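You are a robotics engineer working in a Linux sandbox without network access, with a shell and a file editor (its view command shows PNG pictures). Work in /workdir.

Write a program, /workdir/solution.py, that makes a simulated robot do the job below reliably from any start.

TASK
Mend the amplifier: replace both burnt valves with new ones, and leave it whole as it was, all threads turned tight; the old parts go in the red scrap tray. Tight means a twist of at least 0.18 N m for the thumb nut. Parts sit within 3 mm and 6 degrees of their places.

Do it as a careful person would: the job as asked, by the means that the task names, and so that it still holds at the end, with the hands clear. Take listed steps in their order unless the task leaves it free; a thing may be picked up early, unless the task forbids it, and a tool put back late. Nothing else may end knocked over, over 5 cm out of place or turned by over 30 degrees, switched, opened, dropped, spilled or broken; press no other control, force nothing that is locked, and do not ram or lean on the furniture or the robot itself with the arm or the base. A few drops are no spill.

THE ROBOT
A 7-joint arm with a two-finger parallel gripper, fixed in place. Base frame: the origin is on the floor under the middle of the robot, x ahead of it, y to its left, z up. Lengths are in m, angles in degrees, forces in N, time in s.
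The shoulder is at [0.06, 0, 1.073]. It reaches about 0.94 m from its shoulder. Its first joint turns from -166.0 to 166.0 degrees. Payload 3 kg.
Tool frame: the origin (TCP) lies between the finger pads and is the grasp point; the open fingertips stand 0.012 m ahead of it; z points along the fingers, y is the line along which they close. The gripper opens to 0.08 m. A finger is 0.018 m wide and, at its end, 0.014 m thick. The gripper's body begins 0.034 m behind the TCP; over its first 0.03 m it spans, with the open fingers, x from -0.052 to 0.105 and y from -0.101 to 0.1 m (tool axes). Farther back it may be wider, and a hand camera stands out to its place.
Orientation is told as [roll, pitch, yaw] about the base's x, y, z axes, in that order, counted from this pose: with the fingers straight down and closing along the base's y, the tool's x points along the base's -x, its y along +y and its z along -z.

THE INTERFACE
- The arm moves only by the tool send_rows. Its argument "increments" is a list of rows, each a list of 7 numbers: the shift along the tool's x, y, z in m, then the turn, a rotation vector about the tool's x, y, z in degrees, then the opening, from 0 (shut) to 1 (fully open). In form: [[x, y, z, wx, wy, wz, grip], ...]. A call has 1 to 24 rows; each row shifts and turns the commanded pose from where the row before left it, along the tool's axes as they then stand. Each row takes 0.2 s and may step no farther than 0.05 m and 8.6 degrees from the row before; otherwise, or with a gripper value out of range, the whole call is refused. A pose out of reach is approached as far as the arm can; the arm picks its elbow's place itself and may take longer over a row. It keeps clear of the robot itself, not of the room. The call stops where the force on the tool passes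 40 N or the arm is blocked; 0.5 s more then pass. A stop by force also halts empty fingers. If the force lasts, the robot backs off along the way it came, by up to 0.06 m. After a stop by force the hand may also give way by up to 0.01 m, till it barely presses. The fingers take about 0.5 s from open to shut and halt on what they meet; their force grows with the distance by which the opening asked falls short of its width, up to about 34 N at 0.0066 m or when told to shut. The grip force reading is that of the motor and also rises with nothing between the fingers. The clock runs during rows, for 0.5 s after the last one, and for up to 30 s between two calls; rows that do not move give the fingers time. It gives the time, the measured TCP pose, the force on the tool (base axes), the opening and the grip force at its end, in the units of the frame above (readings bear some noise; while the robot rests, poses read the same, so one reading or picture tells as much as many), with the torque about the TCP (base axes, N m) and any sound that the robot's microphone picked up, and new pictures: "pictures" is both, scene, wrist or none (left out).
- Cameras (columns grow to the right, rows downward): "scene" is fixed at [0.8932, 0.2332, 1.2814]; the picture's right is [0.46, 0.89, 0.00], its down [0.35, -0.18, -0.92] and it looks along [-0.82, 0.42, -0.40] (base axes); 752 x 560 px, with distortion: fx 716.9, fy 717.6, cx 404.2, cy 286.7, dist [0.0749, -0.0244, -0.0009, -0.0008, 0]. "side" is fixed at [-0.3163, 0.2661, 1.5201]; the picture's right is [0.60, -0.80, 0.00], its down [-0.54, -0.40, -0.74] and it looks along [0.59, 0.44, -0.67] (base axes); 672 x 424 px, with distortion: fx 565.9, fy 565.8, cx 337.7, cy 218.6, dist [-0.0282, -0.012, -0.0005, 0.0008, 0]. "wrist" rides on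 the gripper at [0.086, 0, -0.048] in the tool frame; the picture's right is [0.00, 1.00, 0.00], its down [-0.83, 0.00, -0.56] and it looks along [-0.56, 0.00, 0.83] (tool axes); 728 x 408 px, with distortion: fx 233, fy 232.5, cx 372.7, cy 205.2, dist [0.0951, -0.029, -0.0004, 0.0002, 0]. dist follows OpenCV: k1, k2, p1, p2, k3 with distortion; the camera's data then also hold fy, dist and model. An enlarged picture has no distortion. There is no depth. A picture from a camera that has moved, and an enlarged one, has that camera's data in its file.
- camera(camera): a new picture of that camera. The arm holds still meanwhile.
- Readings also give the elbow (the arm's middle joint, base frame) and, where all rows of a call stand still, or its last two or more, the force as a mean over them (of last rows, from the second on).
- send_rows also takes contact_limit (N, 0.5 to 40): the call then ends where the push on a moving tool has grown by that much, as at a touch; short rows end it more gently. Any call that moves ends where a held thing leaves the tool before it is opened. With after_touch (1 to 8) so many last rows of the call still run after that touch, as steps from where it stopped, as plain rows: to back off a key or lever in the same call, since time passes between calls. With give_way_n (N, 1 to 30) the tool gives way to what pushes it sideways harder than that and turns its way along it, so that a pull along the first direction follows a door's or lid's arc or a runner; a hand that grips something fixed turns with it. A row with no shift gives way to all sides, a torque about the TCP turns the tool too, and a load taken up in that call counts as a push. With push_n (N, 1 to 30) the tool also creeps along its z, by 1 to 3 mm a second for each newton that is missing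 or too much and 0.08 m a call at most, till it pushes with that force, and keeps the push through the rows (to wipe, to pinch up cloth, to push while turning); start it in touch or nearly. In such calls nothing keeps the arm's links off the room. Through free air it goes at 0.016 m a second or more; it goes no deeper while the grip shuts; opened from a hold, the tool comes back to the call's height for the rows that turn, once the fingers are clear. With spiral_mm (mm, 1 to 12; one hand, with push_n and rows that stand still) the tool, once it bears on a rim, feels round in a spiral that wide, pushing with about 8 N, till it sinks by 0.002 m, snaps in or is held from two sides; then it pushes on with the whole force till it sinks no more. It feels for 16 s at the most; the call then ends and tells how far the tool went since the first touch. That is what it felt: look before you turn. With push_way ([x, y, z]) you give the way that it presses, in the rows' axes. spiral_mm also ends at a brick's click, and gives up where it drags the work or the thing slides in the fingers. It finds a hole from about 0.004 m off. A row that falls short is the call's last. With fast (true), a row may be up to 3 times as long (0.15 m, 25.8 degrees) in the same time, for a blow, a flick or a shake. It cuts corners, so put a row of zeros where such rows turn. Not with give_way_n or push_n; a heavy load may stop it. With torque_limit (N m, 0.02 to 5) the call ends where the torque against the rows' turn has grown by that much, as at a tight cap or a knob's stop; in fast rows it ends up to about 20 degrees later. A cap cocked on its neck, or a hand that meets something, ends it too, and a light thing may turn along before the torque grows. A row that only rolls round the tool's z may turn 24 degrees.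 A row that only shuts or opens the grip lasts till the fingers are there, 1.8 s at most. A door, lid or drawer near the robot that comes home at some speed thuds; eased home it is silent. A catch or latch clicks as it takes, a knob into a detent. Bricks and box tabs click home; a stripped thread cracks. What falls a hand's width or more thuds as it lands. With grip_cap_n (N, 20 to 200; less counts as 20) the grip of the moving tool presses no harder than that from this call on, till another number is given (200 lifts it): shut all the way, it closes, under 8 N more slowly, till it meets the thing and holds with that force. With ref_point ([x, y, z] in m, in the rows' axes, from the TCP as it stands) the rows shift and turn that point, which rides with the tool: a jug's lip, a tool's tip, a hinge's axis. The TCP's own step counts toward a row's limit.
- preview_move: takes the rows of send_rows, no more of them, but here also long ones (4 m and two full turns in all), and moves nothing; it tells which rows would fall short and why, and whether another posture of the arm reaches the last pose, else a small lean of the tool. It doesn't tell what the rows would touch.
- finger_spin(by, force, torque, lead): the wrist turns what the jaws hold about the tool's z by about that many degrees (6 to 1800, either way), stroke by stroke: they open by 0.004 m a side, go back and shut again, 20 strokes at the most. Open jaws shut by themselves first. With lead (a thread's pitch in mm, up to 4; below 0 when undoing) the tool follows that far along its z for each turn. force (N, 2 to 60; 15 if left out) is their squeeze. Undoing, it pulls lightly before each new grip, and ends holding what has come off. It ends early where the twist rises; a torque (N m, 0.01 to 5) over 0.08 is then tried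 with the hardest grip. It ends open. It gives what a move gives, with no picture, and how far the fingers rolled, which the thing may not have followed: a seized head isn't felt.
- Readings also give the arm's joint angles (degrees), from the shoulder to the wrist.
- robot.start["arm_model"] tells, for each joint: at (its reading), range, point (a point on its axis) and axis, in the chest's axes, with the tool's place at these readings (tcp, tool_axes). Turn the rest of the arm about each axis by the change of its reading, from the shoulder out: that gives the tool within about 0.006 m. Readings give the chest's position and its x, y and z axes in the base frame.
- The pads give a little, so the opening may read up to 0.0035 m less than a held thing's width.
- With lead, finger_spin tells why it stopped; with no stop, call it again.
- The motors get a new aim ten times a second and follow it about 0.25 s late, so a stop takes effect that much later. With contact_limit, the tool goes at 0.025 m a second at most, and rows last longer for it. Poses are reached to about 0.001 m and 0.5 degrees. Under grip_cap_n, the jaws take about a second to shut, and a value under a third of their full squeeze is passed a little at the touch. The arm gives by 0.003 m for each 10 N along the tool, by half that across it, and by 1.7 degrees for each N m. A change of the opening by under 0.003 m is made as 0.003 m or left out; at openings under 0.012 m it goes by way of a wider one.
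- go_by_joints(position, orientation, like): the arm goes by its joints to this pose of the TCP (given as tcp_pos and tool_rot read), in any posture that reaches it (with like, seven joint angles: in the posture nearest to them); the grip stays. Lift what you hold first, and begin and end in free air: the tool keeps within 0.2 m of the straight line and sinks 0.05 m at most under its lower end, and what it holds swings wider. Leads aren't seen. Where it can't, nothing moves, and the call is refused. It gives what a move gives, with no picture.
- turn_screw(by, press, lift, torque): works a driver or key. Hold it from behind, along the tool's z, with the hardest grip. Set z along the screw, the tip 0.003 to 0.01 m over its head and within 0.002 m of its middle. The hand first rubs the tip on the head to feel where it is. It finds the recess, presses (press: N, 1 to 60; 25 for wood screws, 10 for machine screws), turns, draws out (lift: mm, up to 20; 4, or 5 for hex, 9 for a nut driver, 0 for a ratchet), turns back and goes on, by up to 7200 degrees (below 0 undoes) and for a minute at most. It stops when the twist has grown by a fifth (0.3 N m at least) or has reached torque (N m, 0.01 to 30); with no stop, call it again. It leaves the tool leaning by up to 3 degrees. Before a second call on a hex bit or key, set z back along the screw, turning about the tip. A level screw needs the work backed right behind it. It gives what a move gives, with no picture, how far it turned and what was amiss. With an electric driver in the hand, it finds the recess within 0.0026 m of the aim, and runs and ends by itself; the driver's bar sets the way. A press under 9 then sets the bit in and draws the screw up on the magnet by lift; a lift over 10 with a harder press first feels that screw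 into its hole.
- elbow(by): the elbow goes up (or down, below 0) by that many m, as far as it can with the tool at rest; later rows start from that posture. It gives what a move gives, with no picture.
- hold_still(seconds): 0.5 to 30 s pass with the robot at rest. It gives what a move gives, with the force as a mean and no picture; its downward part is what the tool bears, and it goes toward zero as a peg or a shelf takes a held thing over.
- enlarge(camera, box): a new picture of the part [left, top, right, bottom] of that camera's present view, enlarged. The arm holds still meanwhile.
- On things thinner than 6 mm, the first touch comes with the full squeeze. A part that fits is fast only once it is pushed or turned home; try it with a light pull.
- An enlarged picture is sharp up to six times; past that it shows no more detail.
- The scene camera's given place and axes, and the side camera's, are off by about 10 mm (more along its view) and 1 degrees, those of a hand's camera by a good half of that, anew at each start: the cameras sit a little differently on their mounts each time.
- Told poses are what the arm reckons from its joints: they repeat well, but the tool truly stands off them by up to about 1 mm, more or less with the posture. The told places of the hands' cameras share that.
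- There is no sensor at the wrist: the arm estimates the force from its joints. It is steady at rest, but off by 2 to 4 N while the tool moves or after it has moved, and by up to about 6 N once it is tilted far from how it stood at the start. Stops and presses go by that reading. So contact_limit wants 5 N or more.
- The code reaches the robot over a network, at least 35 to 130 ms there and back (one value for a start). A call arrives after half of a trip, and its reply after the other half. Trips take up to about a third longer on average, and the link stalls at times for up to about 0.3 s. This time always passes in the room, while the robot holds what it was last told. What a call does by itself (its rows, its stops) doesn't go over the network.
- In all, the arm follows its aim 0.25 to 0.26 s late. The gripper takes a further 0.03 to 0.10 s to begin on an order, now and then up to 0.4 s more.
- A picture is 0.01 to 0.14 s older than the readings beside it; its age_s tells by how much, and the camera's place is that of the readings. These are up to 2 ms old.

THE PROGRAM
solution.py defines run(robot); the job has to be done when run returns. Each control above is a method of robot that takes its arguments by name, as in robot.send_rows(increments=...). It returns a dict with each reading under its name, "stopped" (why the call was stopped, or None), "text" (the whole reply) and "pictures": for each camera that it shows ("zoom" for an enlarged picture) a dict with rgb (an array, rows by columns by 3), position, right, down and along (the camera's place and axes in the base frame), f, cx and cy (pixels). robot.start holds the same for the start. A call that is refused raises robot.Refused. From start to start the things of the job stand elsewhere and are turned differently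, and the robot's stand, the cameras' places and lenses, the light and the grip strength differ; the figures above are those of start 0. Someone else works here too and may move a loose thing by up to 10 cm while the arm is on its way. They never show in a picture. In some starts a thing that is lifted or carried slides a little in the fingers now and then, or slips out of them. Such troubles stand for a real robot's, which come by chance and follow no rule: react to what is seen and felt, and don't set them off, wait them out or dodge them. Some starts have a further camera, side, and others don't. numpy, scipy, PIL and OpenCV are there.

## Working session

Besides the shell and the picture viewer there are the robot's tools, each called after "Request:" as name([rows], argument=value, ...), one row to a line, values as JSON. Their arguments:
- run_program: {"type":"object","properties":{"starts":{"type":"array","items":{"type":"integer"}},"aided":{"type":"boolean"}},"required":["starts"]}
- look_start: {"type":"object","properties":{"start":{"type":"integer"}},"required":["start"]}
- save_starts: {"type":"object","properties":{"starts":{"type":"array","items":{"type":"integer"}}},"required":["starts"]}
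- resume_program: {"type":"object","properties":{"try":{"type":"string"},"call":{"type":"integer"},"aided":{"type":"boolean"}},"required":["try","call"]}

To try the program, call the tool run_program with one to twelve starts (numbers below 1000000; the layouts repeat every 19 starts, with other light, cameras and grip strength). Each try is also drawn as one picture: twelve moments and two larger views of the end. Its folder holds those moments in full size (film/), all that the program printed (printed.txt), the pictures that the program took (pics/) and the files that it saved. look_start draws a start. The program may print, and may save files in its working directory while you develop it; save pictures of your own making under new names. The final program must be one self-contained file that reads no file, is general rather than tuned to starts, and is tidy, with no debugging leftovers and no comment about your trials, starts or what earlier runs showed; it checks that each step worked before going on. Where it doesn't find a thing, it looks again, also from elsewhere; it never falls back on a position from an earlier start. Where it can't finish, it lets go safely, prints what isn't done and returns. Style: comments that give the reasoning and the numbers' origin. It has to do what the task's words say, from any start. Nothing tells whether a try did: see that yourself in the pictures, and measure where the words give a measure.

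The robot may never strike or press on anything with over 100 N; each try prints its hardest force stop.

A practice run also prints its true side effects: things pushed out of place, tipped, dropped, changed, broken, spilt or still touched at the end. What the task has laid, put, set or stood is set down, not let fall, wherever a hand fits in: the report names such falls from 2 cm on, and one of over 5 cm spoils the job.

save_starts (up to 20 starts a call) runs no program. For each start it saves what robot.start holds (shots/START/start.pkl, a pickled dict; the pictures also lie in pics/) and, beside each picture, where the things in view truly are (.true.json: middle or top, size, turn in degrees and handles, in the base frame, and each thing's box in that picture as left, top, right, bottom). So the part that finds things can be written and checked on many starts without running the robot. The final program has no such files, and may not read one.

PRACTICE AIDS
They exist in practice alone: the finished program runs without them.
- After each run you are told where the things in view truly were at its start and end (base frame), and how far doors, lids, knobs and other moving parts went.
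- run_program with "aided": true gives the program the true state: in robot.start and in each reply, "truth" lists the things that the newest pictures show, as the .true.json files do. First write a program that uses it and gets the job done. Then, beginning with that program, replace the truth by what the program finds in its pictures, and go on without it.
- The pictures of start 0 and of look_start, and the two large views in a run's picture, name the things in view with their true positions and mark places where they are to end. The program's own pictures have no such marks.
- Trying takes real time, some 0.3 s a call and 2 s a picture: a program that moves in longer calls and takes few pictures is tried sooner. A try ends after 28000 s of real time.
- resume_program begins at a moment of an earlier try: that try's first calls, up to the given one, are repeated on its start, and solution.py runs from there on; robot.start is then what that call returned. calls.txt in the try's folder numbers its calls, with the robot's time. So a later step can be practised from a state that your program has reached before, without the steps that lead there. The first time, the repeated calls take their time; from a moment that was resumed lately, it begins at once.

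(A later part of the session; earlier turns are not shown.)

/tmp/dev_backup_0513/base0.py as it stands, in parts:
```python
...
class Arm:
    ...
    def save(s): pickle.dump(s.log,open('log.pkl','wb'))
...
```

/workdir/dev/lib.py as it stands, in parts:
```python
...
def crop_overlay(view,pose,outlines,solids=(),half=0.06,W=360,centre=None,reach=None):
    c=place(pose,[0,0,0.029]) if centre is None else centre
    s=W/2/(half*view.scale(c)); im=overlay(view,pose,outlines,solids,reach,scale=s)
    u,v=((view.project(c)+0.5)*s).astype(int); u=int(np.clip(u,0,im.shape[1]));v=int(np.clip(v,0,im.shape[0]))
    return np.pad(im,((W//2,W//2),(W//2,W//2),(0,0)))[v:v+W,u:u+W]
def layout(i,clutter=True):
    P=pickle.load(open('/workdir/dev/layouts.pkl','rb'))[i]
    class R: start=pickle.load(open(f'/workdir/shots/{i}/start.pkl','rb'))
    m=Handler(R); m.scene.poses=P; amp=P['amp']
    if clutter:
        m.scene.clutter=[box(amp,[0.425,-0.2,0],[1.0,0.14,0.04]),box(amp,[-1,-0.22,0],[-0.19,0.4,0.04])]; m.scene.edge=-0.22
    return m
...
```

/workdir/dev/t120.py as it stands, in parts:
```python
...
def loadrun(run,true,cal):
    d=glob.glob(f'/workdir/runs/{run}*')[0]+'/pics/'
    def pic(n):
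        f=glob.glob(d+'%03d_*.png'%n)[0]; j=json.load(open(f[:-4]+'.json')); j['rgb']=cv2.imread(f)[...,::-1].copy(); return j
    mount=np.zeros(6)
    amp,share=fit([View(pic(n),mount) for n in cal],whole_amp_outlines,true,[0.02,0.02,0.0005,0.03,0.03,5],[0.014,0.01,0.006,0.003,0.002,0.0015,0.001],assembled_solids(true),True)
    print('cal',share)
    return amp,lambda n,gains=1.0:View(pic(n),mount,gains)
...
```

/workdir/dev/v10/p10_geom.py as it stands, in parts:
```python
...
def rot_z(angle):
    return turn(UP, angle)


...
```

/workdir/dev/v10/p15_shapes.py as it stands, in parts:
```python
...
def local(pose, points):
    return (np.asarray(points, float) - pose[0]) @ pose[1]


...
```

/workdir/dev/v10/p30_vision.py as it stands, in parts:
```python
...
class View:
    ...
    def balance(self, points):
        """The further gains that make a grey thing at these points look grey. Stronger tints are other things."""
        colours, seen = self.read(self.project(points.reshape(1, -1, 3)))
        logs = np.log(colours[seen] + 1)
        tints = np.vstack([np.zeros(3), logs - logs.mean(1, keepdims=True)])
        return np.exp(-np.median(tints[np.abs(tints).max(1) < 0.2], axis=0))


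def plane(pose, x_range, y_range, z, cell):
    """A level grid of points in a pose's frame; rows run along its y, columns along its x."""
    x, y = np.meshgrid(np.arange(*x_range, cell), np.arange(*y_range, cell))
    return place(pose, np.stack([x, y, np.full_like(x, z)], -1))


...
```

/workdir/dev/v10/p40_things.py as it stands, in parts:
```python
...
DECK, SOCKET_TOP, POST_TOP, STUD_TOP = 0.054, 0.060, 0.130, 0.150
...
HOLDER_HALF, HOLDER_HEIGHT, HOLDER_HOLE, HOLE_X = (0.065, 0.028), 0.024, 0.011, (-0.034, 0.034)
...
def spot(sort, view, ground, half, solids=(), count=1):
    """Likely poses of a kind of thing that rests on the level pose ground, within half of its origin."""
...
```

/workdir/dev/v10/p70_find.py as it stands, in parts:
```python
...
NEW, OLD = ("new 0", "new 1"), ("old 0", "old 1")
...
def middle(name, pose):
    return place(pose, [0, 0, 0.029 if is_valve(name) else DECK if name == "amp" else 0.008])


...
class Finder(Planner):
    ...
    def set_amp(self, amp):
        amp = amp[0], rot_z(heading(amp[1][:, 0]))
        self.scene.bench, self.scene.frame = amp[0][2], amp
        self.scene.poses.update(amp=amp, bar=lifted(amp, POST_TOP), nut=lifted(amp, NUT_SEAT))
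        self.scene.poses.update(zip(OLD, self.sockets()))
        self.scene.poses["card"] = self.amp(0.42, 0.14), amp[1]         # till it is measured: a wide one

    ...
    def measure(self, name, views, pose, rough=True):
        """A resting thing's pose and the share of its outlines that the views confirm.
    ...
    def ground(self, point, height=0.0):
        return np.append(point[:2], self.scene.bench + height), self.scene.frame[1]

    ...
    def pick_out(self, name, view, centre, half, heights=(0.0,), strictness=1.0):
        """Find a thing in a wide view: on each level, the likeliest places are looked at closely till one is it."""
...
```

View /workdir/pics/a.png

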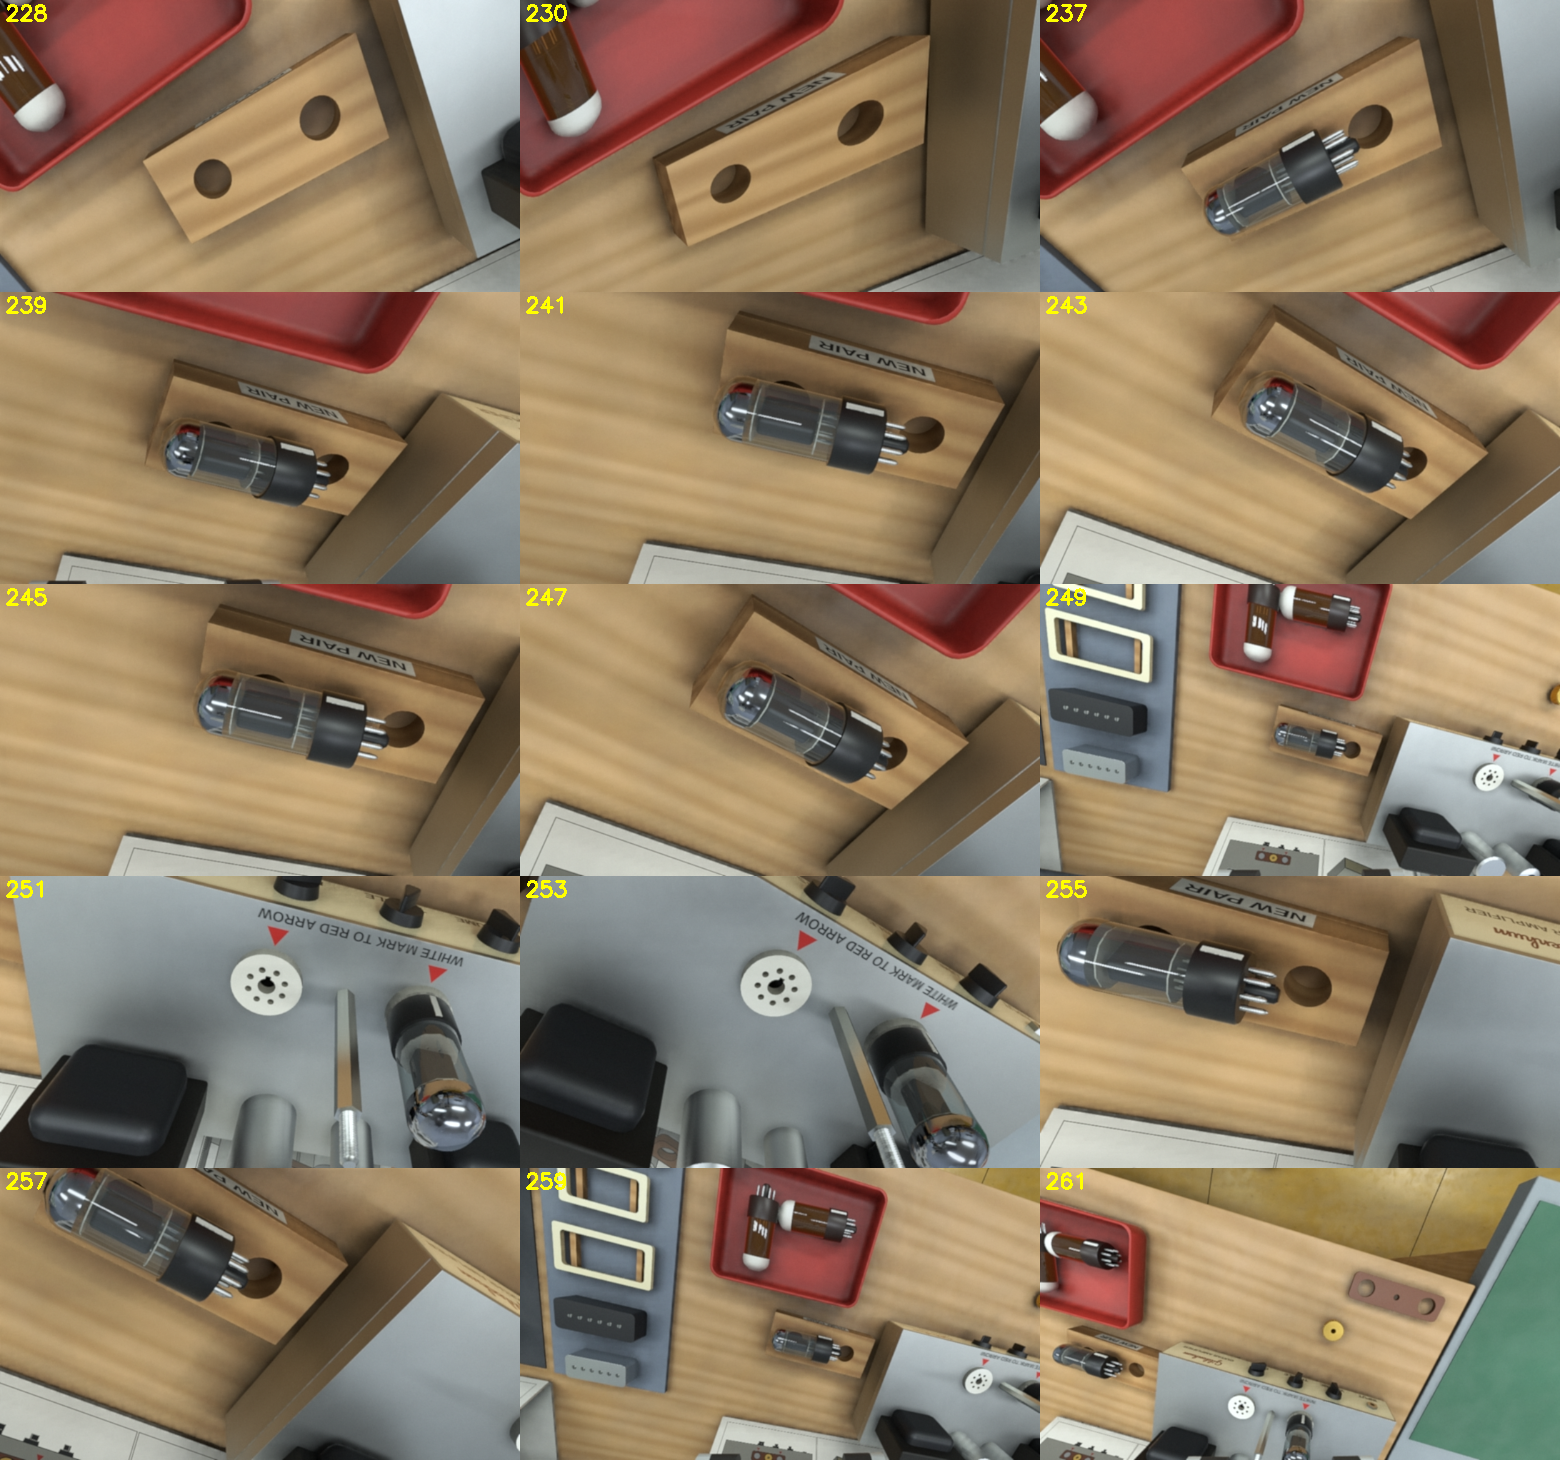

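```bash
cd /workdir/dev; cat > t125.py <<'E'
from t120 import *
amp,V=loadrun('052_start618',(np.array([0.685,0.34,0.74]),rot_z(-90)),[5,7,9,12,14,18])
m=layout(618%19,False); m.scene.poses={}; m.set_amp(amp); m.held=None
for n in OLD+('bar','nut'): m.scene.poses.pop(n)
import functools
d=glob.glob('/workdir/runs/052_start618*')[0]+'/pics/'
g=V(5).balance(plane(m.scene.frame, (-0.11, 0.11), (-0.015, 0.04), DECK, 0.004)); print(g)
v=V(228,g); sp=spot('holder',v,m.ground(m.amp(0.22,0.03)),0.08); print([(s,local(amp,p[0])) for s,p in sp[:2]])
pose,share=m.measure('holder',[V(228,g),V(230,g)],sp[0][1]); print(share,local(amp,pose[0])); m.scene.poses['holder']=pose
m.close_views=lambda name,pose:[V(237,g),V(241,g),V(243,g)]
for w in (249,259):
    print(w,m.pick_out('new 1',V(w,g),pose[0],0.15,[0.0,HOLDER_HEIGHT,DECK]))
    p=m.scene.poses.get('new 1')
    if p: print(local(pose,middle('new',p)),p[1][:,2])
util.save('/workdir/pics/a.png',np.hstack([crop_overlay(V(n,g),p,valve_outlines) for n in (237,241,243)]))
E
OMP_NUM_THREADS=1 python3 t125.py
```

```text
cal 0.9249630539866639
[1.04208452 0.98595091 0.97363192]
[(np.float64(1.6344395875930786), array([2.30000000e-01, 1.39999978e-02, 1.22326502e-05]))]
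1.0 [0.23096125 0.01292042 0.00037895]
spot new 1 0.3112 [333.679, -123.1155, 16.0]
spot new 1 0.3062 [242.0319, -127.1024, 16.0]
spot new 1 0.2991 [251.9971, -133.6389, 16.0]
spot new 1 0.278 [260.8378, -125.086, 16.0]
spot new 1 0.2747 [325.9299, -104.2384, 16.0]
spot new 1 0.2588 [333.1779, -127.1216, 16.0]
examine new 1 0.2722 [339.1552, -84.9371, 15.6811] 23.2789
examine new 1 0.0 [279.9783, -123.5933, 15.6762] 4.0
spot new 1 0.7584 [249.9613, 12.9205, 40.0]
spot new 1 0.4961 [248.0319, 10.9434, 40.0]
spot new 1 0.457 [226.595, 10.8911, 40.0]
spot new 1 0.39 [231.9455, 6.7819, 40.0]
spot new 1 0.3858 [227.4998, 13.9663, 40.0]
spot new 1 0.3294 [229.9299, 15.7616, 40.0]
examine new 1 0.6469 [250.5538, 11.6292, 39.229] 0.4009
249 True
[-0.01961927  0.00060813  0.03886534] [ 0.00704488 -0.99940477 -0.03377088]
spot new 1 0.3322 [331.674, -129.1445, 16.0]
spot new 1 0.2992 [240.0319, -127.1024, 16.0]
spot new 1 0.2873 [323.9733, -106.0972, 16.0]
spot new 1 0.282 [333.679, -121.0435, 16.0]
spot new 1 0.2808 [257.679, -127.1155, 16.0]
spot new 1 0.2718 [249.9455, -133.2181, 16.0]
examine new 1 0.2824 [310.2618, -74.9186, 19.5019] 122.7742
spot new 1 0.7635 [247.9613, 12.9205, 40.0]
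spot new 1 0.557 [246.0319, 10.9434, 40.0]
spot new 1 0.4904 [226.595, 10.8911, 40.0]
spot new 1 0.4698 [141.5547, 143.5528, 40.0]
spot new 1 0.465 [265.4541, 16.7159, 40.0]
spot new 1 0.4108 [228.0977, 8.0322, 40.0]
examine new 1 0.6404 [250.5549, 11.6129, 39.2209] 0.2103
259 True
[-0.01962089  0.00062431  0.03885717] [ 0.00371975 -0.99943484 -0.03340891]
```

View /workdir/pics/a.png

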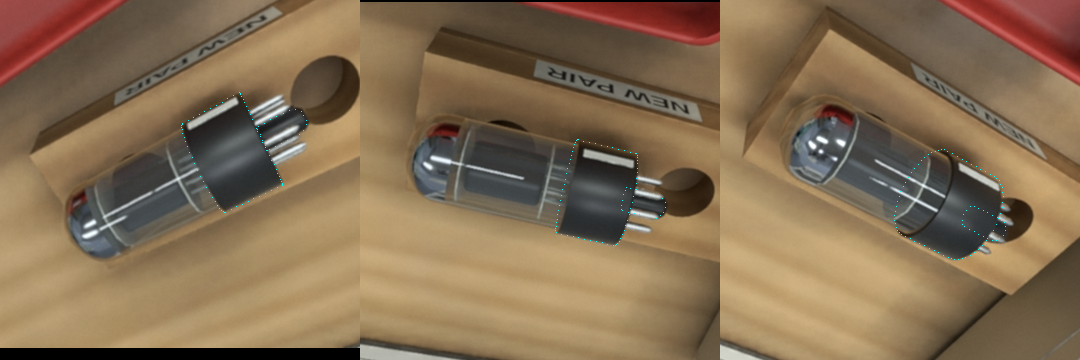

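```bash
cd /workdir/dev; cat p85_job.py
```

```text
# ---------------------------------------------------------------------------------------------
# Where each thing can be held, and where it can be put.
# ---------------------------------------------------------------------------------------------

UPRIGHTING = grasp_at([0, 0, 0.049], 2 * GLASS_RADIUS, 70, 180, 0.005)      # the usual grasp for it


def laid(flat, cost, steepest=30):
    """A valve that came upright is laid with its base down and its dome raised by some degrees."""
    floor = place(flat, VALVE_SKIN)[:, 2].min()
    turns = [(flat[1] @ rot_y(-raised), raised / 8) for raised in range(0, steepest + 1, 15)]
    return [((np.append(flat[0][:2], resting("old", floor * UP, R)[0][2]), R), cost + more) for R, more in turns]


class Porter(Handler):
    holder_home = None      # where the holder stood before it was moved aside

    def holds(self, name):
        """Pairs of grasps and of the poses that the thing may be taken to have."""
        pose = self.scene.poses[name]
        if name == "nut":
            return [(nut_grasps() + nut_end_grasps(), spun(pose, range(0, 360, 15)))]
        if name == "bar":
            return [(bar_grasps(), [(pose, 0)])]
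        if name == "holder":
            # At the end of its reach the hand has to lean; the jaws then tip the light block a little.
            tipped = [(chain(pose, (0.018 * (UP - rot_x(a) @ UP), rot_x(a))), abs(a) / 3) for a in (0, -8, 8)]
            return [(holder_grasps(), tipped)]
        if standing(pose):
            return [(top_grasps(range(-40, 41, 10)), spun(pose, range(0, 360, 15)))]
        # A lying valve is round, so the jaws may close a little off the level.
        return [(side_grasps(), spun(pose, range(-24, 25, 6), 0.1)),
                (end_grasps(), spun(pose, range(-48, 49, 8), 0.02))]

    def plan_move(self, name, goals):
        return cheapest([self.plan(name, grasps, starts, goals) for grasps, starts in self.holds(name)])

    def parking(self, name, avoid=None):
        """Places on the bare bench at which the hand has room; avoid are points to keep clear of."""
        yaws = self.front() + np.arange(0, 360, 30)
        if is_valve(name):
            # With its dome toward the robot, a valve is taken by a hand that leans away from it.
            turns = [(rot_z(yaw) @ rot_y(92), abs(wrap(yaw - self.front())) / 90) for yaw in yaws]
            places = self.free_places(name, turns, 0.012, self.on_bench(0.10, -0.13), 96, avoid)
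            later = self.rate(name, [(pose, UPRIGHTING) for pose, _ in places]) if places else []
            steepest = 75 if name == self.held else 30      # once it is held, the grasp is not free to choose
            return [pair for (pose, cost), more in zip(places, later) if np.isfinite(more)
                    for pair in laid(pose, cost + more, steepest)]
        if name == "holder":
            p, R = self.holder_home or self.scene.poses[name]
            turns = [(R @ rot_z(yaw), abs(yaw) / 30) for yaw in (0, -15, 15, 90)]
            places = [(pose, cost + self.uprighting_cost(pose))
                      for pose, cost in self.free_places(name, turns, 0.006, p, 80, avoid)]
            return [(pose, cost) for pose, cost in places if np.isfinite(cost)]
        if name == "bar":
            turns = [(rot_z(yaw), 0) for yaw in yaws]
            return self.free_places(name, turns, 0.012, self.on_bench(-0.14, -0.14), 60, avoid)
        # A hand that low turns the nut by 70 degrees at most, so righting it may take two moves. By its
        # centre of gravity it falls upright from 36 degrees, and onto its side from 115. Its top then
        # had best face the robot.
        turns = [(rot_z(yaw) @ rot_y(tilt), cost + (tilt > 30) * abs(wrap(yaw - self.front())) / 45) for yaw in yaws
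                 for tilt, cost in ((0, 0), (15, 3), (28, 6), (NUT_LEAN, 20), (90, 30), (110, 33), (180, 60))]
        return self.free_places(name, turns, 0.02, self.on_bench(-0.05, -0.115), 252, avoid)

    def uprighting_cost(self, holder):
        holes = [pose for x in HOLE_X for pose, _ in spun(lifted(holder, HOLDER_HEIGHT, x), range(0, 360, 30))]
        return self.rate("holder", [(hole, UPRIGHTING) for hole in holes]).min()

    def tray_places(self, name):
        tray, places = self.scene.poses["tray"], []
        solids = self.scene.solids(name, "bench")
        for x, y in ((-0.04, 0), (0.04, 0), (0, -0.025), (0, 0.025), (-0.02, -0.02), (0.02, 0.02), (0, 0)):
            for yaw in range(0, 360, 45):
                flat = resting("old", place(tray, [x, y, TRAY_FLOOR]), tray[1] @ rot_z(yaw) @ LYING)
                room = nearest(solids, place(flat, VALVE_SKIN) + 0.012 * UP).min()
                places += laid(flat, 2 * (x == y == 0) - 50 * room) if room > 0.005 else []
        return places

    def hole_places(self):
        return [pair for hole in self.vacant(self.holes()) for pair in spun(hole, range(0, 360, 15))]

    def plan_stowing(self, name):
        goals = self.tray_places(name) if name in OLD else self.hole_places() if name in NEW else self.parking(name)
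        return self.plan_move(name, goals)

    def stow(self, plan):
        self.take(plan)
        self.put_away()

    def put_away(self):
        """Get the held thing out of the hand: into the tray or the holder if it belongs there."""
        with contextlib.suppress(NoRoom):
            if self.held in OLD and self.refusals < 3:
                tool = self.carry(self.tray_places(self.held))
                self.check_from_hover("tray")
                return self.set_down(*tool)
            # Held from the side, it may have slid unseen; after one refusal it is laid down and taken anew.
            if self.held in NEW and self.refusals < (3 if self.held_from_above() else 1):
                return self.stand_in_holder(self.hole_places())
        with contextlib.suppress(NoRoom):
            if self.refusals < 5:
                return self.set_down(*self.carry(self.parking(self.held)))
        self.let_go_here()

    def stand_in_holder(self, goals):
        """The leaning hand hides the holder from its camera, so the touch has to tell that it is in."""
        tool = self.carry(goals)
        if abs(self.feel_in(*tool, SPIGOT_LENGTH, 8)) > 0.006:
            self.fail(tool, "holder", f"{self.held} does not go into it")
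        self.release(tool)
        self.doubted["holder"] = self.scene.poses["holder"]     # feeling round may have dragged it

    def move_to(self, plan):
        if plan.name == "holder" and self.holder_home is None:
            self.holder_home = self.scene.poses["holder"]
        self.take(plan)
        self.set_down(*self.carry([(plan.goal, 0)]))

    def make_room(self, planner):
        """Move a loose thing away that keeps the planner from finding a plan. Tells whether it could."""
        loose = [name for name in ("bar", "nut", *NEW) if not self.mounted(name)]
        loose += [] if any(self.on_holder(middle(name, self.scene.poses[name])) for name in loose) else ["holder"]
        for names in [[name] for name in loose] + [loose]:
            self.scene.ignored = names
            wanted = planner()
            self.scene.ignored = []
            names = [name for name in names if wanted and name != wanted.name]
            if names:
                hand = np.vstack([HAND_BODY, *finger_points(wanted.grasp.width + 2 * wanted.grasp.gap)])
                hand = np.vstack([place(wanted.grasp.pose, hand), SKINS[kind(wanted.name)]])
                hand = np.vstack([place(wanted.start, hand), place(wanted.goal, hand)])
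                name = min(names, key=lambda name: nearest(SOLIDS[kind(name)](self.scene.poses[name]), hand).min())
                plan = self.plan_move(name, self.parking(name, avoid=hand))
                if plan:
                    self.move_to(plan)
                    return True
        return False

    def slides(self, name):
        """The poses nearby that a thing can be slid to, on its level and without meeting anything."""
        pose = self.scene.poses[name]
        centre = middle(name, pose)
        solids = self.scene.solids(name, "bench") + [lambda points: self.scene.inboard(points) - 0.03]
        ends = []
        for length, yaw, angle in itertools.product((0.02, 0.04, 0.065, 0.11), self.front() + np.arange(0, 360, 30),
                                                    range(-60, 61, 30) if name == "bar" else [0]):
            way = [chain((centre + k * length * direction(yaw), rot_z(k * angle)), (pose[0] - centre, pose[1]))
                   for k in np.linspace(0, 1, 9)]
            room = nearest(solids, np.array([place(step, SKINS[kind(name)]) for step in way]) + 0.003 * UP).min(1)
            under = middle(name, way[-1]) + ring(0.015, 0.0, count=4)
            level = all(self.on_deck(point) == self.on_deck(centre) for point in under)
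            if level and room.min() > min(room[0], 0.002) - 0.001:
                ends.append(way[-1])
        return ends

    def plan_dragging(self, name):
        """Fingertips on top of a thing, and a slide after which more of its steep grasps have room."""
        pose = self.scene.poses[name]
        floor = footing(name, pose)[2]
        tools = [(chain(start, grasp.pose), grasp)
                 for grasps, starts in self.holds(name) for start, _ in starts for grasp in grasps]
        steep = [grasp._replace(pose=chain(inverse(pose), tool)) for tool, grasp in tools if tool[1][2, 2] < -0.8
                 and place(tool, finger_points(grasp.width + 2 * grasp.gap))[..., 2].min() > floor]
        steep, ends = steep[::len(steep) // 40 + 1], [pose] + self.slides(name)
        costs = self.rate(name, list(itertools.product(ends, steep))).clip(0, 20).reshape(len(ends), -1).mean(1)
        # Where it takes more than one slide, room at the height of the hand's body shows the way.
        above = np.array([middle(name, end) + 0.05 * UP for end in ends])
        costs -= 150 * nearest(self.scene.solids(name, "bench"), above).clip(0, 0.05)
        goals = [(ends[k], costs[k]) for k in np.argsort(costs)[:12] if costs[k] < costs[0] - 1]
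        say('DRAGS', name, len(steep), len(ends), costs[0], np.sort(costs)[:3])
        top = place(pose, SKINS[kind(name)])
        top = top[top[:, 2] > top[:, 2].max() - 0.006]
        touches = [touch._replace(pose=chain(inverse(pose), touch.pose), cost=touch.cost + 50 * np.linalg.norm(offset))
                   for offset in 0.7 * (top - top.mean(0))[::max(1, len(top) // 8)]
                   for touch in fingertip_touches(top.mean(0) + offset)]
        return self.plan(name, touches, [(pose, 0)], goals)

    def drag_out(self, name):
        """Where the jaws can't get round a thing, the pads' rubber draws it over the wood. Tells whether it could."""
        plan = self.plan_dragging(name)
        if plan:
            (p, R), goal = chain(plan.start, plan.grasp.pose), chain(plan.goal, plan.grasp.pose)
            say('DRAG', name, 1000 * local(self.scene.frame, p), R[:, 2], 1000 * (goal[0] - p) @ self.scene.frame[1], rotvec(goal[1] @ R.T)[2])
            self.asked_opening = 0.0
            self.travel(p + HOVER * UP, R)
            self.failed.append((p, R))      # should the thing not follow, the next try touches it elsewhere
            self.doubted[name] = plan.start
            if self.lower(p, R, beyond=0.008) < 0.012:
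                self.doubted[name] = self.scene.poses[name] = plan.goal
                self.move([*goal[0][:2], self.p[2]], goal[1], 0.004, push_n=TOUCH, push_way=(R.T @ -UP).tolist())
            self.rise()
        return bool(plan)


# ---------------------------------------------------------------------------------------------
# The job. Each step is chosen from how things stand, so it goes on from any mishap.
# ---------------------------------------------------------------------------------------------

PITCH = 0.8             # mm, of the M5 stud
TIGHT = 0.30            # N m; well over the 0.18 asked for


def plugging_grasps():
    """From all sides of the mark; best with the hand camera, along the tool's x, over mark and arrow."""
    return [grasp._replace(pose=chain((np.zeros(3), rot_z(yaw)), grasp.pose),
                           cost=grasp.cost + angle_between(grasp.pose[1][:, 2], -UP) / 10
                           + 2 * ramp(abs(wrap(yaw - 180)), 45, 75))
            for grasp in top_grasps(range(-40, 41, 10))[::2] for yaw in range(0, 360, 15)]


class Job(Porter):
    def __init__(self, robot):
        self.plugged = set()    # new valves that have snapped in
        self.cleared = set()    # new valves that were laid out in the open
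        self.marked = set()     # standing ones whose pose tells where the mark is
        self.tight = False
        super().__init__(robot)

    def note(self, reply):
        """A pop is a valve leaving its socket. It can't be seen which one, so both are plugged in anew."""
        if "pop" in reply["text"]:
            self.plugged.clear()
        return super().note(reply)

    def take(self, plan):
        for names in (self.plugged, self.cleared, self.marked):
            names.discard(plan.name)
        pulling, others = is_valve(plan.name) and self.mounted(plan.name), set(self.plugged)
        super().take(plan)
        if pulling:             # then the pop was its own
            self.plugged = others

    # The nut

    def spin(self, **arguments):
        """The jaws open between the strokes, so the nut does not count as held meanwhile."""
        self.held = None
        reply = self.note(self.robot.finger_spin(force=20, **arguments))
        self.scene.poses["nut"] = lifted(*self.seats("nut"), np.clip(self.nut_height(), 0, THREAD))
        say('spin', 1000 * self.nut_height())
        return reply["stopped"] or ""

    def reseat(self, p):
        """The hand creeps up or down the nut by up to 0.5 mm a stroke, so it is put back between calls."""
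        self.open_jaws()
        self.move(p, down(self.here()[6]))

    def nut_height(self):
        return self.held_pose()[0][2] - self.amp(z=NUT_SEAT)[2]

    def plan_nut(self):
        """Straight down on the nut and on the stud, for the wrist has to turn it."""
        starts, goals = (spun(pose, range(0, 360, 15)) for pose in (self.scene.poses["nut"], *self.seats("nut")))
        return self.plan("nut", nut_grasps()[:1], starts, starts if self.mounted("nut") else goals)

    def nut_is_free(self):
        """On its thread it resists a pull of 3.5 mm with 12 N, about half of what would tip the amplifier."""
        self.set_opening(0.0)
        z = self.p[2]
        self.shift(0.0035 * UP)
        risen = self.p[2] - z
        say('free?', 1000 * risen, self.force)
        self.shift(-0.0035 * UP)
        return risen > 0.0025

    def take_nut_off(self, plan):
        self.grip(plan)
        p, turned, self.tight = self.p, 0.0, False
        while "come off" not in self.spin(by=-1800, torque=1.0, lead=-PITCH):
            turned += max(360, abs(self.reply["fingers rolled"])) / 360 * PITCH / 1000
            self.reseat(p + min(turned, THREAD) * UP)
            # The strokes' own light pulls miss a nut that is off but binds a little.
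            if turned > 0.75 * THREAD and self.nut_is_free():
                break
            if turned > 2 * THREAD:
                raise Mishap("nut", "it has not come off")
        self.hold("nut")
        self.set_opening(0.0)
        self.lift(STUD_TOP - NUT_SEAT + 0.009 - self.nut_height())
        self.step_out()
        self.put_away()

    def put_nut_on(self, plan):
        self.take(plan)
        p, R = self.carry(spun(*self.seats("nut"), range(0, 360, 15)))
        self.check_from_hover("bar")
        if abs(self.feel_in(p + THREAD * UP, R, STUD_TOP - NUT_SEAT - THREAD, 4)) > 0.004:
            self.fail((p, R), "bar", "the nut does not go onto the stud")
        tight = self.screw_down(np.append(self.p[:2], p[2] + 0.005))
        self.rise()
        self.scene.poses["nut"], = self.seats("nut")
        top = self.amp(z=NUT_SEAT + NUT_HEIGHT)
        felt = self.feel_top(top, 0.009) if tight else None
        say('top', felt and 1000 * (felt - top[2]))
        if felt is None or abs(felt - top[2]) > 0.002:
            raise Mishap("nut", "it has not come down tight on the bar")
        self.tight = True

    def screw_down(self, p):
        """It takes six turns, made in short calls. Tells whether the nut got tight.

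        Fingertips that reach the bar turn it and lever the valves out. At p they are 8 mm over it,
        and still on 7 mm of the nut's head when that is down.
        """
        for angle in [360] + [720] * 6:
            stopped = self.spin(by=angle, torque=TIGHT, lead=PITCH)
            self.reseat(p)
            if stopped and "twist" not in stopped:
                break
            if stopped and self.prove_tight():
                return True
        return False

    def prove_tight(self):
        """Turn the nut on with the full grip and read the twist, which has 0.06 N m of noise."""
        idle = np.mean([self.note(self.robot.hold_still(seconds=0.5))["torque"][2] for _ in range(3)])
        self.set_opening(0.0)
        twists = [0.0]
        while len(twists) < 14 and min(twists[-2:]) < TIGHT:
            self.send([[0, 0, 0, 0, 0, 3.0]])
            twists.append(self.reply["torque"][2] - idle)
        say('twists', idle, np.round(twists, 2))
        self.open_jaws()
        return min(twists[-2:]) >= TIGHT

    # The bar

    def bar_goals(self):
        """The way round that it was is preferred, though its ends look alike."""
        return spun(*self.seats("bar"), (0, 180), 0.1)

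    def plan_bar(self):
        return self.plan("bar", bar_grasps()[:2], [(self.scene.poses["bar"], 0)], self.bar_goals())

    def put_bar_on(self, plan):
        self.take(plan)
        tool = self.carry(self.bar_goals())
        self.check_from_hover("amp")
        if abs(self.feel_in(*tool, STUD_TOP - POST_TOP, 4)) > 0.004:
            self.fail(tool, "amp", "the bar does not go down onto its post")
        self.release(tool)

    def handy(self, name):
        """Whether the bar or the nut stands on the bench so that it can be taken and put on."""
        p, R = self.scene.poses[name]
        planner = self.plan_nut if name == "nut" else self.plan_bar
        return R[2, 2] > 0.995 and p[2] < self.scene.bench + 0.002 and bool(planner())

    # The new valves

    def plan_uprighting(self, names):
        """A lying valve goes into the holder; if the hand is cramped there, first out into the open."""
        upright = cheapest([self.plan_stowing(name) for name in names])
        if upright and upright.cost < 6:
            return upright
        clearing = cheapest([self.plan_move(name, self.parking(name)) for name in names if name not in self.cleared])
        return upright if upright and (clearing is None or upright.cost < clearing.cost + 4) else clearing

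    def upright(self, plan):
        if standing(plan.goal):
            return self.stow(plan)
        self.move_to(plan)
        self.cleared.add(plan.name)

    def seek_mark(self, name):
        """If the mark faces a side from which nothing can be seen, a third of a turn brings it round."""
        if self.locate_mark(name):
            return self.marked.add(name)
        plan = self.plan_move(name, spun(self.scene.poses[name], (-120, 120)))
        if plan is None:
            raise GiveUp("the white mark was not found")
        self.stand_anew(plan)

    def stand_anew(self, plan):
        self.take(plan)
        self.stand_in_holder([(plan.goal, 0)])

    def socket_goals(self, name):
        return [(socket, 0) for socket in self.vacant(self.sockets(), but=name)]

    def plan_plugging(self, name):
        return self.plan(name, plugging_grasps(), [(self.scene.poses[name], 0)], self.socket_goals(name))

    def plan_turning(self, name):
        """The hand that suits the socket may not suit the valve as it stands; it then stands it anew."""
        grasps = plugging_grasps()
        costs = np.min([self.rate(name, [(socket, grasp) for grasp in grasps])
                        for socket, _ in self.socket_goals(name)], 0)
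        costs += [grasp.cost for grasp in grasps]
        best = np.argsort(costs)[:30]
        goals = [(pose, np.min(costs[best] + self.rate(name, [(pose, grasps[k]) for k in best])))
                 for hole in self.vacant(self.holes(), but=name) for pose, _ in spun(hole, range(0, 360, 30))]
        return self.plan_move(name, [(pose, 2 * cost) for pose, cost in goals if np.isfinite(cost)])

    def plug_in(self, plan):
        name = plan.name
        self.take(plan)
        tool = self.carry(self.socket_goals(name))
        self.check_from_hover("amp")
        if self.feel_in(*tool, SPIGOT_LENGTH, 4) < 0.010:
            self.push_home()
        if not self.snapped:
            self.fail(tool, "amp", f"{name} does not snap into its socket")
        self.plugged.add(name)
        self.release(tool)
        del self.doubted[name]

    # What comes next

    def plan_holder_back(self):
        p, R = self.holder_home
        solids = self.scene.solids("holder", "bench")
        goals = [((p + [x, y, 0], R), 100 * np.hypot(x, y)) for x in (0, -0.012, 0.012) for y in (0, -0.012, 0.012)]
        goals = [(pose, cost) for pose, cost in goals if nearest(solids, place(pose, SKINS["holder"])).min() > 0.003]
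        return self.plan_move("holder", goals)

    def holder_away(self):
        """Whether it was moved aside and is not yet back, to within half of what would be out of place."""
        if self.holder_home is None or "holder" not in self.scene.poses:
            return self.holder_home is not None
        shift, turned = chain(inverse(self.holder_home), self.scene.poses["holder"])
        return bool(np.linalg.norm(shift) > 0.025 or abs(heading(turned[:, 0])) > 15)

    def strays(self):
        """The parts that have come off the amplifier, but do not lie as they should."""
        return [name for name in ("nut", "bar", *OLD)
                if not (self.mounted(name) or (self.scrapped(name) if name in OLD else self.handy(name)))]

    def steps(self):
        """What could be done next, the most pressing first, as pairs of a planner and a doer of its plan."""
        def stowing(names):
            return [(functools.partial(self.plan_stowing, name), self.stow) for name in names]

        poses = self.scene.poses
        loose = [name for name in ("nut", "bar", *OLD, *NEW) if not self.mounted(name)]
        litter = [name for name in loose if self.on_deck(middle(name, poses[name]))]
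        fresh = [name for name in NEW if name not in self.plugged]
        lying = [name for name in fresh if not standing(poses[name])]
        steps = stowing(self.strays())
        if set(litter) & set(NEW):
            steps.append((lambda: self.plan_uprighting(set(litter) & set(NEW)), self.upright))
        # Taking apart. A mounted part also comes off again if something lies under it.
        if "nut" not in loose:
            steps += [(self.plan_nut, self.take_nut_off)] if fresh or not self.tight else []
        elif fresh or litter:
            valves = [name for name in OLD if name not in loose] + (sorted(self.plugged) if litter else [])
            steps += stowing(valves if "bar" in loose else ["bar"])
        if steps:
            return steps
        # Putting together
        for name in fresh:
            if name in self.marked:
                return [(lambda: self.plan_plugging(name), self.plug_in),
                        (lambda: self.plan_turning(name), self.stand_anew)]
            if name not in lying:
                return [(lambda: name, self.seek_mark)]
        if lying:
            steps = [(lambda: self.plan_uprighting(lying), self.upright)]
            if self.cleared:    # one lies in the open, so it is at the holder that the hand lacks room
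                steps.append((lambda: self.plan_move("holder", self.parking("holder")), self.move_to))
            return steps
        if "bar" in loose:
            return [(self.plan_bar, self.put_bar_on)]
        if "nut" in loose:
            return [(self.plan_nut, self.put_nut_on)]
        return [(self.plan_holder_back, self.move_to)] if self.holder_away() else []

    def advance(self, steps):
        """Do the first step that there is room for, if need be with less to spare; else make room.

        A finger that grazes something only stops the hand, but after two failed tries, making room
        comes before that risk.
        """
        def do_step():
            for planner, doer in steps:
                if plan := planner():
                    doer(plan)
                    return True
            return False

        def make_room():
            stuck = self.strays() or [name for name in NEW if self.caution < 1 and not standing(self.scene.poses[name])]
            return (any(self.make_room(planner) for planner, _ in steps) or any(map(self.drag_out, stuck))
                    or any(self.make_room(functools.partial(self.plan_dragging, name)) for name in stuck))

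        second, third = (0.3, do_step), (1.0, make_room)
        for self.caution, action in ((1.0, do_step), *((second, third) if len(self.failed) < 2 else (third, second)),
                                     (0.3, make_room)):
            if action():
                return
        raise GiveUp("the hand has no room for the next step")

    def look_again(self):
        """The things that others rest on come first. Small ones wait while a held thing hides half the view."""
        bases = "amp", "holder", "tray"
        for name in sorted(self.doubted, key=lambda name: name not in bases):
            if name != self.held and (not self.held or name in bases or self.mounted(name)):
                self.find_again(name, self.doubted[name])
                del self.doubted[name]
                self.marked.discard(name)
                if not self.mounted(name):
                    self.plugged.discard(name)

    def mend(self):
        self.survey()
        # The job takes 10 to 14 steps; the rest is for mending mishaps.
        for _ in range(50):
            try:
                self.caution = 1.0
                self.look_again()
                if self.held:
                    self.put_away()
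                elif steps := self.steps():
                    self.advance(steps)
                else:
                    self.check_tray(OLD)
                    if not self.steps():
                        return
            except (Mishap, NoRoom) as trouble:
                print(trouble)
                say('MISHAP', trouble)
                if isinstance(trouble, Mishap) and trouble.name in self.scene.poses:
                    self.doubted[trouble.name] = self.scene.poses[trouble.name]
                with contextlib.suppress(Mishap):
                    self.back_off()
        raise GiveUp("too many steps went wrong")

    def left_undone(self):
        if "amp" not in self.scene.poses:
            return ["the whole job"]
        wants = [(self.scrapped(name), f"{name} is not in the tray") for name in OLD]
        wants += [(name in self.plugged, f"{name} is not plugged in") for name in NEW]
        wants += [(self.mounted("bar"), "the bar is not on"), (self.tight, "the nut is not back on tight"),
                  (not self.holder_away(), "the holder is not back in its place")]
        return [lack for done, lack in wants if not done]


def run(robot):
    job = Job(robot)
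    try:
        job.mend()
        print("The amplifier is mended.")
        say('DONE')
    except (GiveUp, NoRoom, Mishap, robot.Refused) as trouble:
        print(f"Giving up: {trouble}.")
        say('GIVEUP', trouble, _tb.format_exc()[-900:])
        with contextlib.suppress(GiveUp, NoRoom, Mishap, robot.Refused):
            if job.held:
                job.put_away()
        with contextlib.suppress(Mishap, robot.Refused):
            job.let_go_here() if job.held else job.back_off()
        print("Not done: " + "; ".join(job.left_undone()))
```

```bash
cd /workdir/dev; cat p80_handle.py; cat /tmp/m0.txt /tmp/m1.txt | tail -40
```

```text
# ---------------------------------------------------------------------------------------------
# Taking and putting.
# ---------------------------------------------------------------------------------------------

GRIP = 40.0             # N; above what the jaws have, but under a cap they shut gently
STILL = np.zeros(6)


class Handler(Finder):
    def __init__(self, robot):
        self.grasp = None       # the latest one
        self.doubted = {}       # the last known poses of things that have to be looked at again
        self.vetoed = None      # the thing that a picture from the hover has just failed to show
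        self.snapped = False    # whether a snap was heard since the latest grip
        self.refusals = 0       # how often the held thing would not go where it should
        super().__init__(robot)

    def note(self, reply):
        """Every reply is checked for a slip."""
        super().note(reply)
        self.snapped |= "snap" in reply["text"]
        name = self.held
        if name:
            gone = self.opening < 0.005 or "left the tool" in (reply["stopped"] or "")
            if gone or abs(self.opening - self.grasp.width) > 0.006:
                self.doubted[name] = self.held_pose()
                self.held, self.grasp = None if gone else name, self.grasp._replace(width=self.opening)
                raise Mishap(name, "it slipped out of the fingers" if gone else "it turned in the fingers")
        return reply

    def check_from_hover(self, name):
        """Things get moved. A view may also just be a poor one, so it can't object twice running."""
        if not self.confirm(name) and self.vetoed != name:
            self.vetoed = name
            raise Mishap(name, "it does not seem to be where it was")
        self.vetoed = None

    def fail(self, tool, name, message):
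        """Give up this try; the next one will avoid this pose of the tool if it can."""
        self.failed.append(tool)
        self.refusals += 1
        raise Mishap(name, message)

    def grip(self, plan):
        """Go to a thing, look at it once more from just above, and shut the jaws on it."""
        name, grasp = plan.name, plan.grasp
        tool = chain(plan.start, grasp.pose)
        say('PLAN', name, plan.cost, 1000 * grasp.pose[0], grasp.pose[1][:, 2], 1000 * grasp.width, 'goal', 1000 * local(self.scene.frame, middle(name, plan.goal)))
        self.grasp, self.asked_opening = grasp, grasp.width + 2 * grasp.gap
        self.travel(tool[0] + HOVER * UP, tool[1])
        before = self.scene.poses[name]
        self.check_from_hover(name)
        p, R = chain(self.scene.poses[name], chain(inverse(before), tool))
        if self.lower(p, R) > 0.0035:
            self.fail(tool, name, "a finger met something on its way down")
        self.set_opening(0.0, grip_cap_n=GRIP)
        # The pads give, so the opening reads up to 3.5 mm short. If it reads long, they hold something else too.
        if not -0.004 < self.opening - grasp.width < 0.0015:
            self.misses += (middle(name, before),) * (self.opening < 0.002)
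            self.fail(tool, name, "the jaws did not shut to its width")
        self.hold(name)

    def hold(self, name):
        self.held, self.in_hand = name, inverse(self.grasp.pose)
        self.snapped, self.refusals, self.misses = False, 0, ()
        self.scene.poses.pop(name, None)

    def take(self, plan):
        """Grip a thing and lift it. The bar comes off its stud and then straight out over the front."""
        off_stud = plan.name == "bar" and self.mounted("bar")
        self.grip(plan)
        self.lift(STUD_TOP - POST_TOP + 0.006 if off_stud else HOVER)
        if off_stud:
            self.step_out()

    def lift(self, by):
        """Raise the held thing. None weighs 2 N, so with a pull of 12 it is caught and would drag others along."""
        p, before, name = self.p, self.force[2], self.held
        self.rise(by)
        if self.force[2] < min(before, 0.0) - 12:
            self.move(p, step=0.012)
            self.release((p, self.R))
            self.doubted["amp"] = self.scene.poses["amp"]
            raise Mishap(name, "it is caught")

    def step_out(self):
        """From over the stud to over the bench; between the amplifier's parts the hand can't pick up."""
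        self.move(self.p + 0.08 * direction(self.front()), step=0.02)

    def carry(self, goals):
        """Bring the held thing over the best of these goals, and return the tool's pose for it."""
        for may_have_slid in (True, False):
            pairs = [(pose, self.grasp) for pose, _ in goals]
            costs = self.rate(self.held, pairs) + [cost for _, cost in goals] if goals else []
            if not np.isfinite(costs).any():
                raise NoRoom(f"there is no room where {self.held} should go")
            p, R = chain(goals[np.argmin(costs)][0], self.grasp.pose)
            self.travel(p + HOVER * UP, R)
            if not (may_have_slid and self.allow_for_slide()):
                return p, R

    def held_from_above(self):
        return self.in_hand[1][2, 2] < -0.75

    def allow_for_slide(self):
        """A valve that is held from above can slide nearly 40 mm and hang on by its dome. Tells whether it has slid.

        Other grasps drop their thing much sooner, and the camera doesn't see it from the side.
        """
        if not (is_valve(self.held) and self.held_from_above()):
            return False
        pose, slides = self.held_pose(), np.arange(14) * 0.003
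        view = self.picture(middle(self.held, pose), 0.06)
        shares = [fit([view], held_outlines, lifted(pose, -slide), [0.0005] * 3 + [0.3] * 3, [0.0015, 0.001])[1]
                  for slide in slides]
        say('slide', np.int32(100 * np.array(shares)))
        if max(shares) < max(shares[:2]) + 0.2:         # by chance, a wrong place gains up to 0.13
            return False
        self.in_hand = lifted(self.in_hand, -slides[np.argmax(shares)])
        self.grasp = self.grasp._replace(pose=inverse(self.in_hand))
        return True

    def open_jaws(self):
        self.set_opening(self.grasp.width + 2 * self.grasp.gap)

    def release(self, tool):
        """Let go of the held thing, which should now rest as that pose of the tool has it."""
        name, self.held = self.held, None
        self.scene.poses[name] = self.doubted[name] = chain(tool, self.in_hand)
        self.open_jaws()
        self.rise()

    def set_down(self, p, R):
        """Lower the held thing till it touches.

        If that is much too soon, some loose thing has been moved into the way. If it is so at other places
        too, the thing has slid in the fingers, and the touch is the bench after all.
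        """
        if self.lower(p, R, beyond=0.015) > 0.012 * (1 + self.refusals):
            self.doubted.update({name: self.scene.poses[name] for name in ("tray", "holder") if name != self.held})
            self.fail((p, R), self.closest(), f"{self.held} met something on its way down")
        self.release((p, R))

    def feel_in(self, p, R, rim, spiral):
        """Lower a part into its place; if it lands on a rim, this high up, feel round for the way in.

        Returns how far above its place it ends.
        """
        if 0.6 * rim < self.lower(p, R, beyond=0.008) < rim + 0.005:
            self.send([STILL] * 3, push_n=8, push_way=(self.R.T @ -UP).tolist(), spiral_mm=spiral)
            say('spiral', 1000 * (self.p - p))
        return self.p[2] - p[2]

    def push_home(self):
        """Push harder in steps of about 4 N till the socket snaps, then ease off without pulling.

        It snaps at about 22 N, and a few millimetres of pull would pop the valve out again.
        """
        stopped, pushed = None, 0.0
        while not (self.snapped or stopped) and self.force[2] < 32 and pushed < 0.034:
            stopped = self.shift(-0.002 * UP)
            pushed = 0.0 if stopped else pushed + 0.002     # a stop takes the push back by itself
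        say('pushed', pushed, self.p, self.force, self.snapped)
        self.shift(max(0.0, pushed - 0.002) * UP)

    def back_off(self):
        """After a mishap: open the jaws unless they hold something properly, and get clear."""
        if not self.held and self.asked_opening < self.opening + 0.002:
            self.set_opening(self.opening + 0.01)
        if self.clearances(self.p[None], self.R[None], self.q[None])[0] < 0.02:
            self.rise()

    def let_go_here(self):
        """The last resort: set the held thing down on whatever is under it."""
        self.lower(np.append(self.p[:2], self.scene.bench + FINGERTIP), self.R)
        self.release((self.p, self.R))
0 OK 45s 155calls >nut c2 L0 >bar c1 L0 >old0 c4 L29 z44 >old1 c4 L29 z44 >new0 c7 L1 end (75,-145) >new0 c3 L21 >new0 c3 L9 z44 >new1 c13 L32 end ! (75,-145) >new1 c3 L21 >new1 c3 L9 z43 MISS2 >bar c1 L0 >nut c1 L0
```

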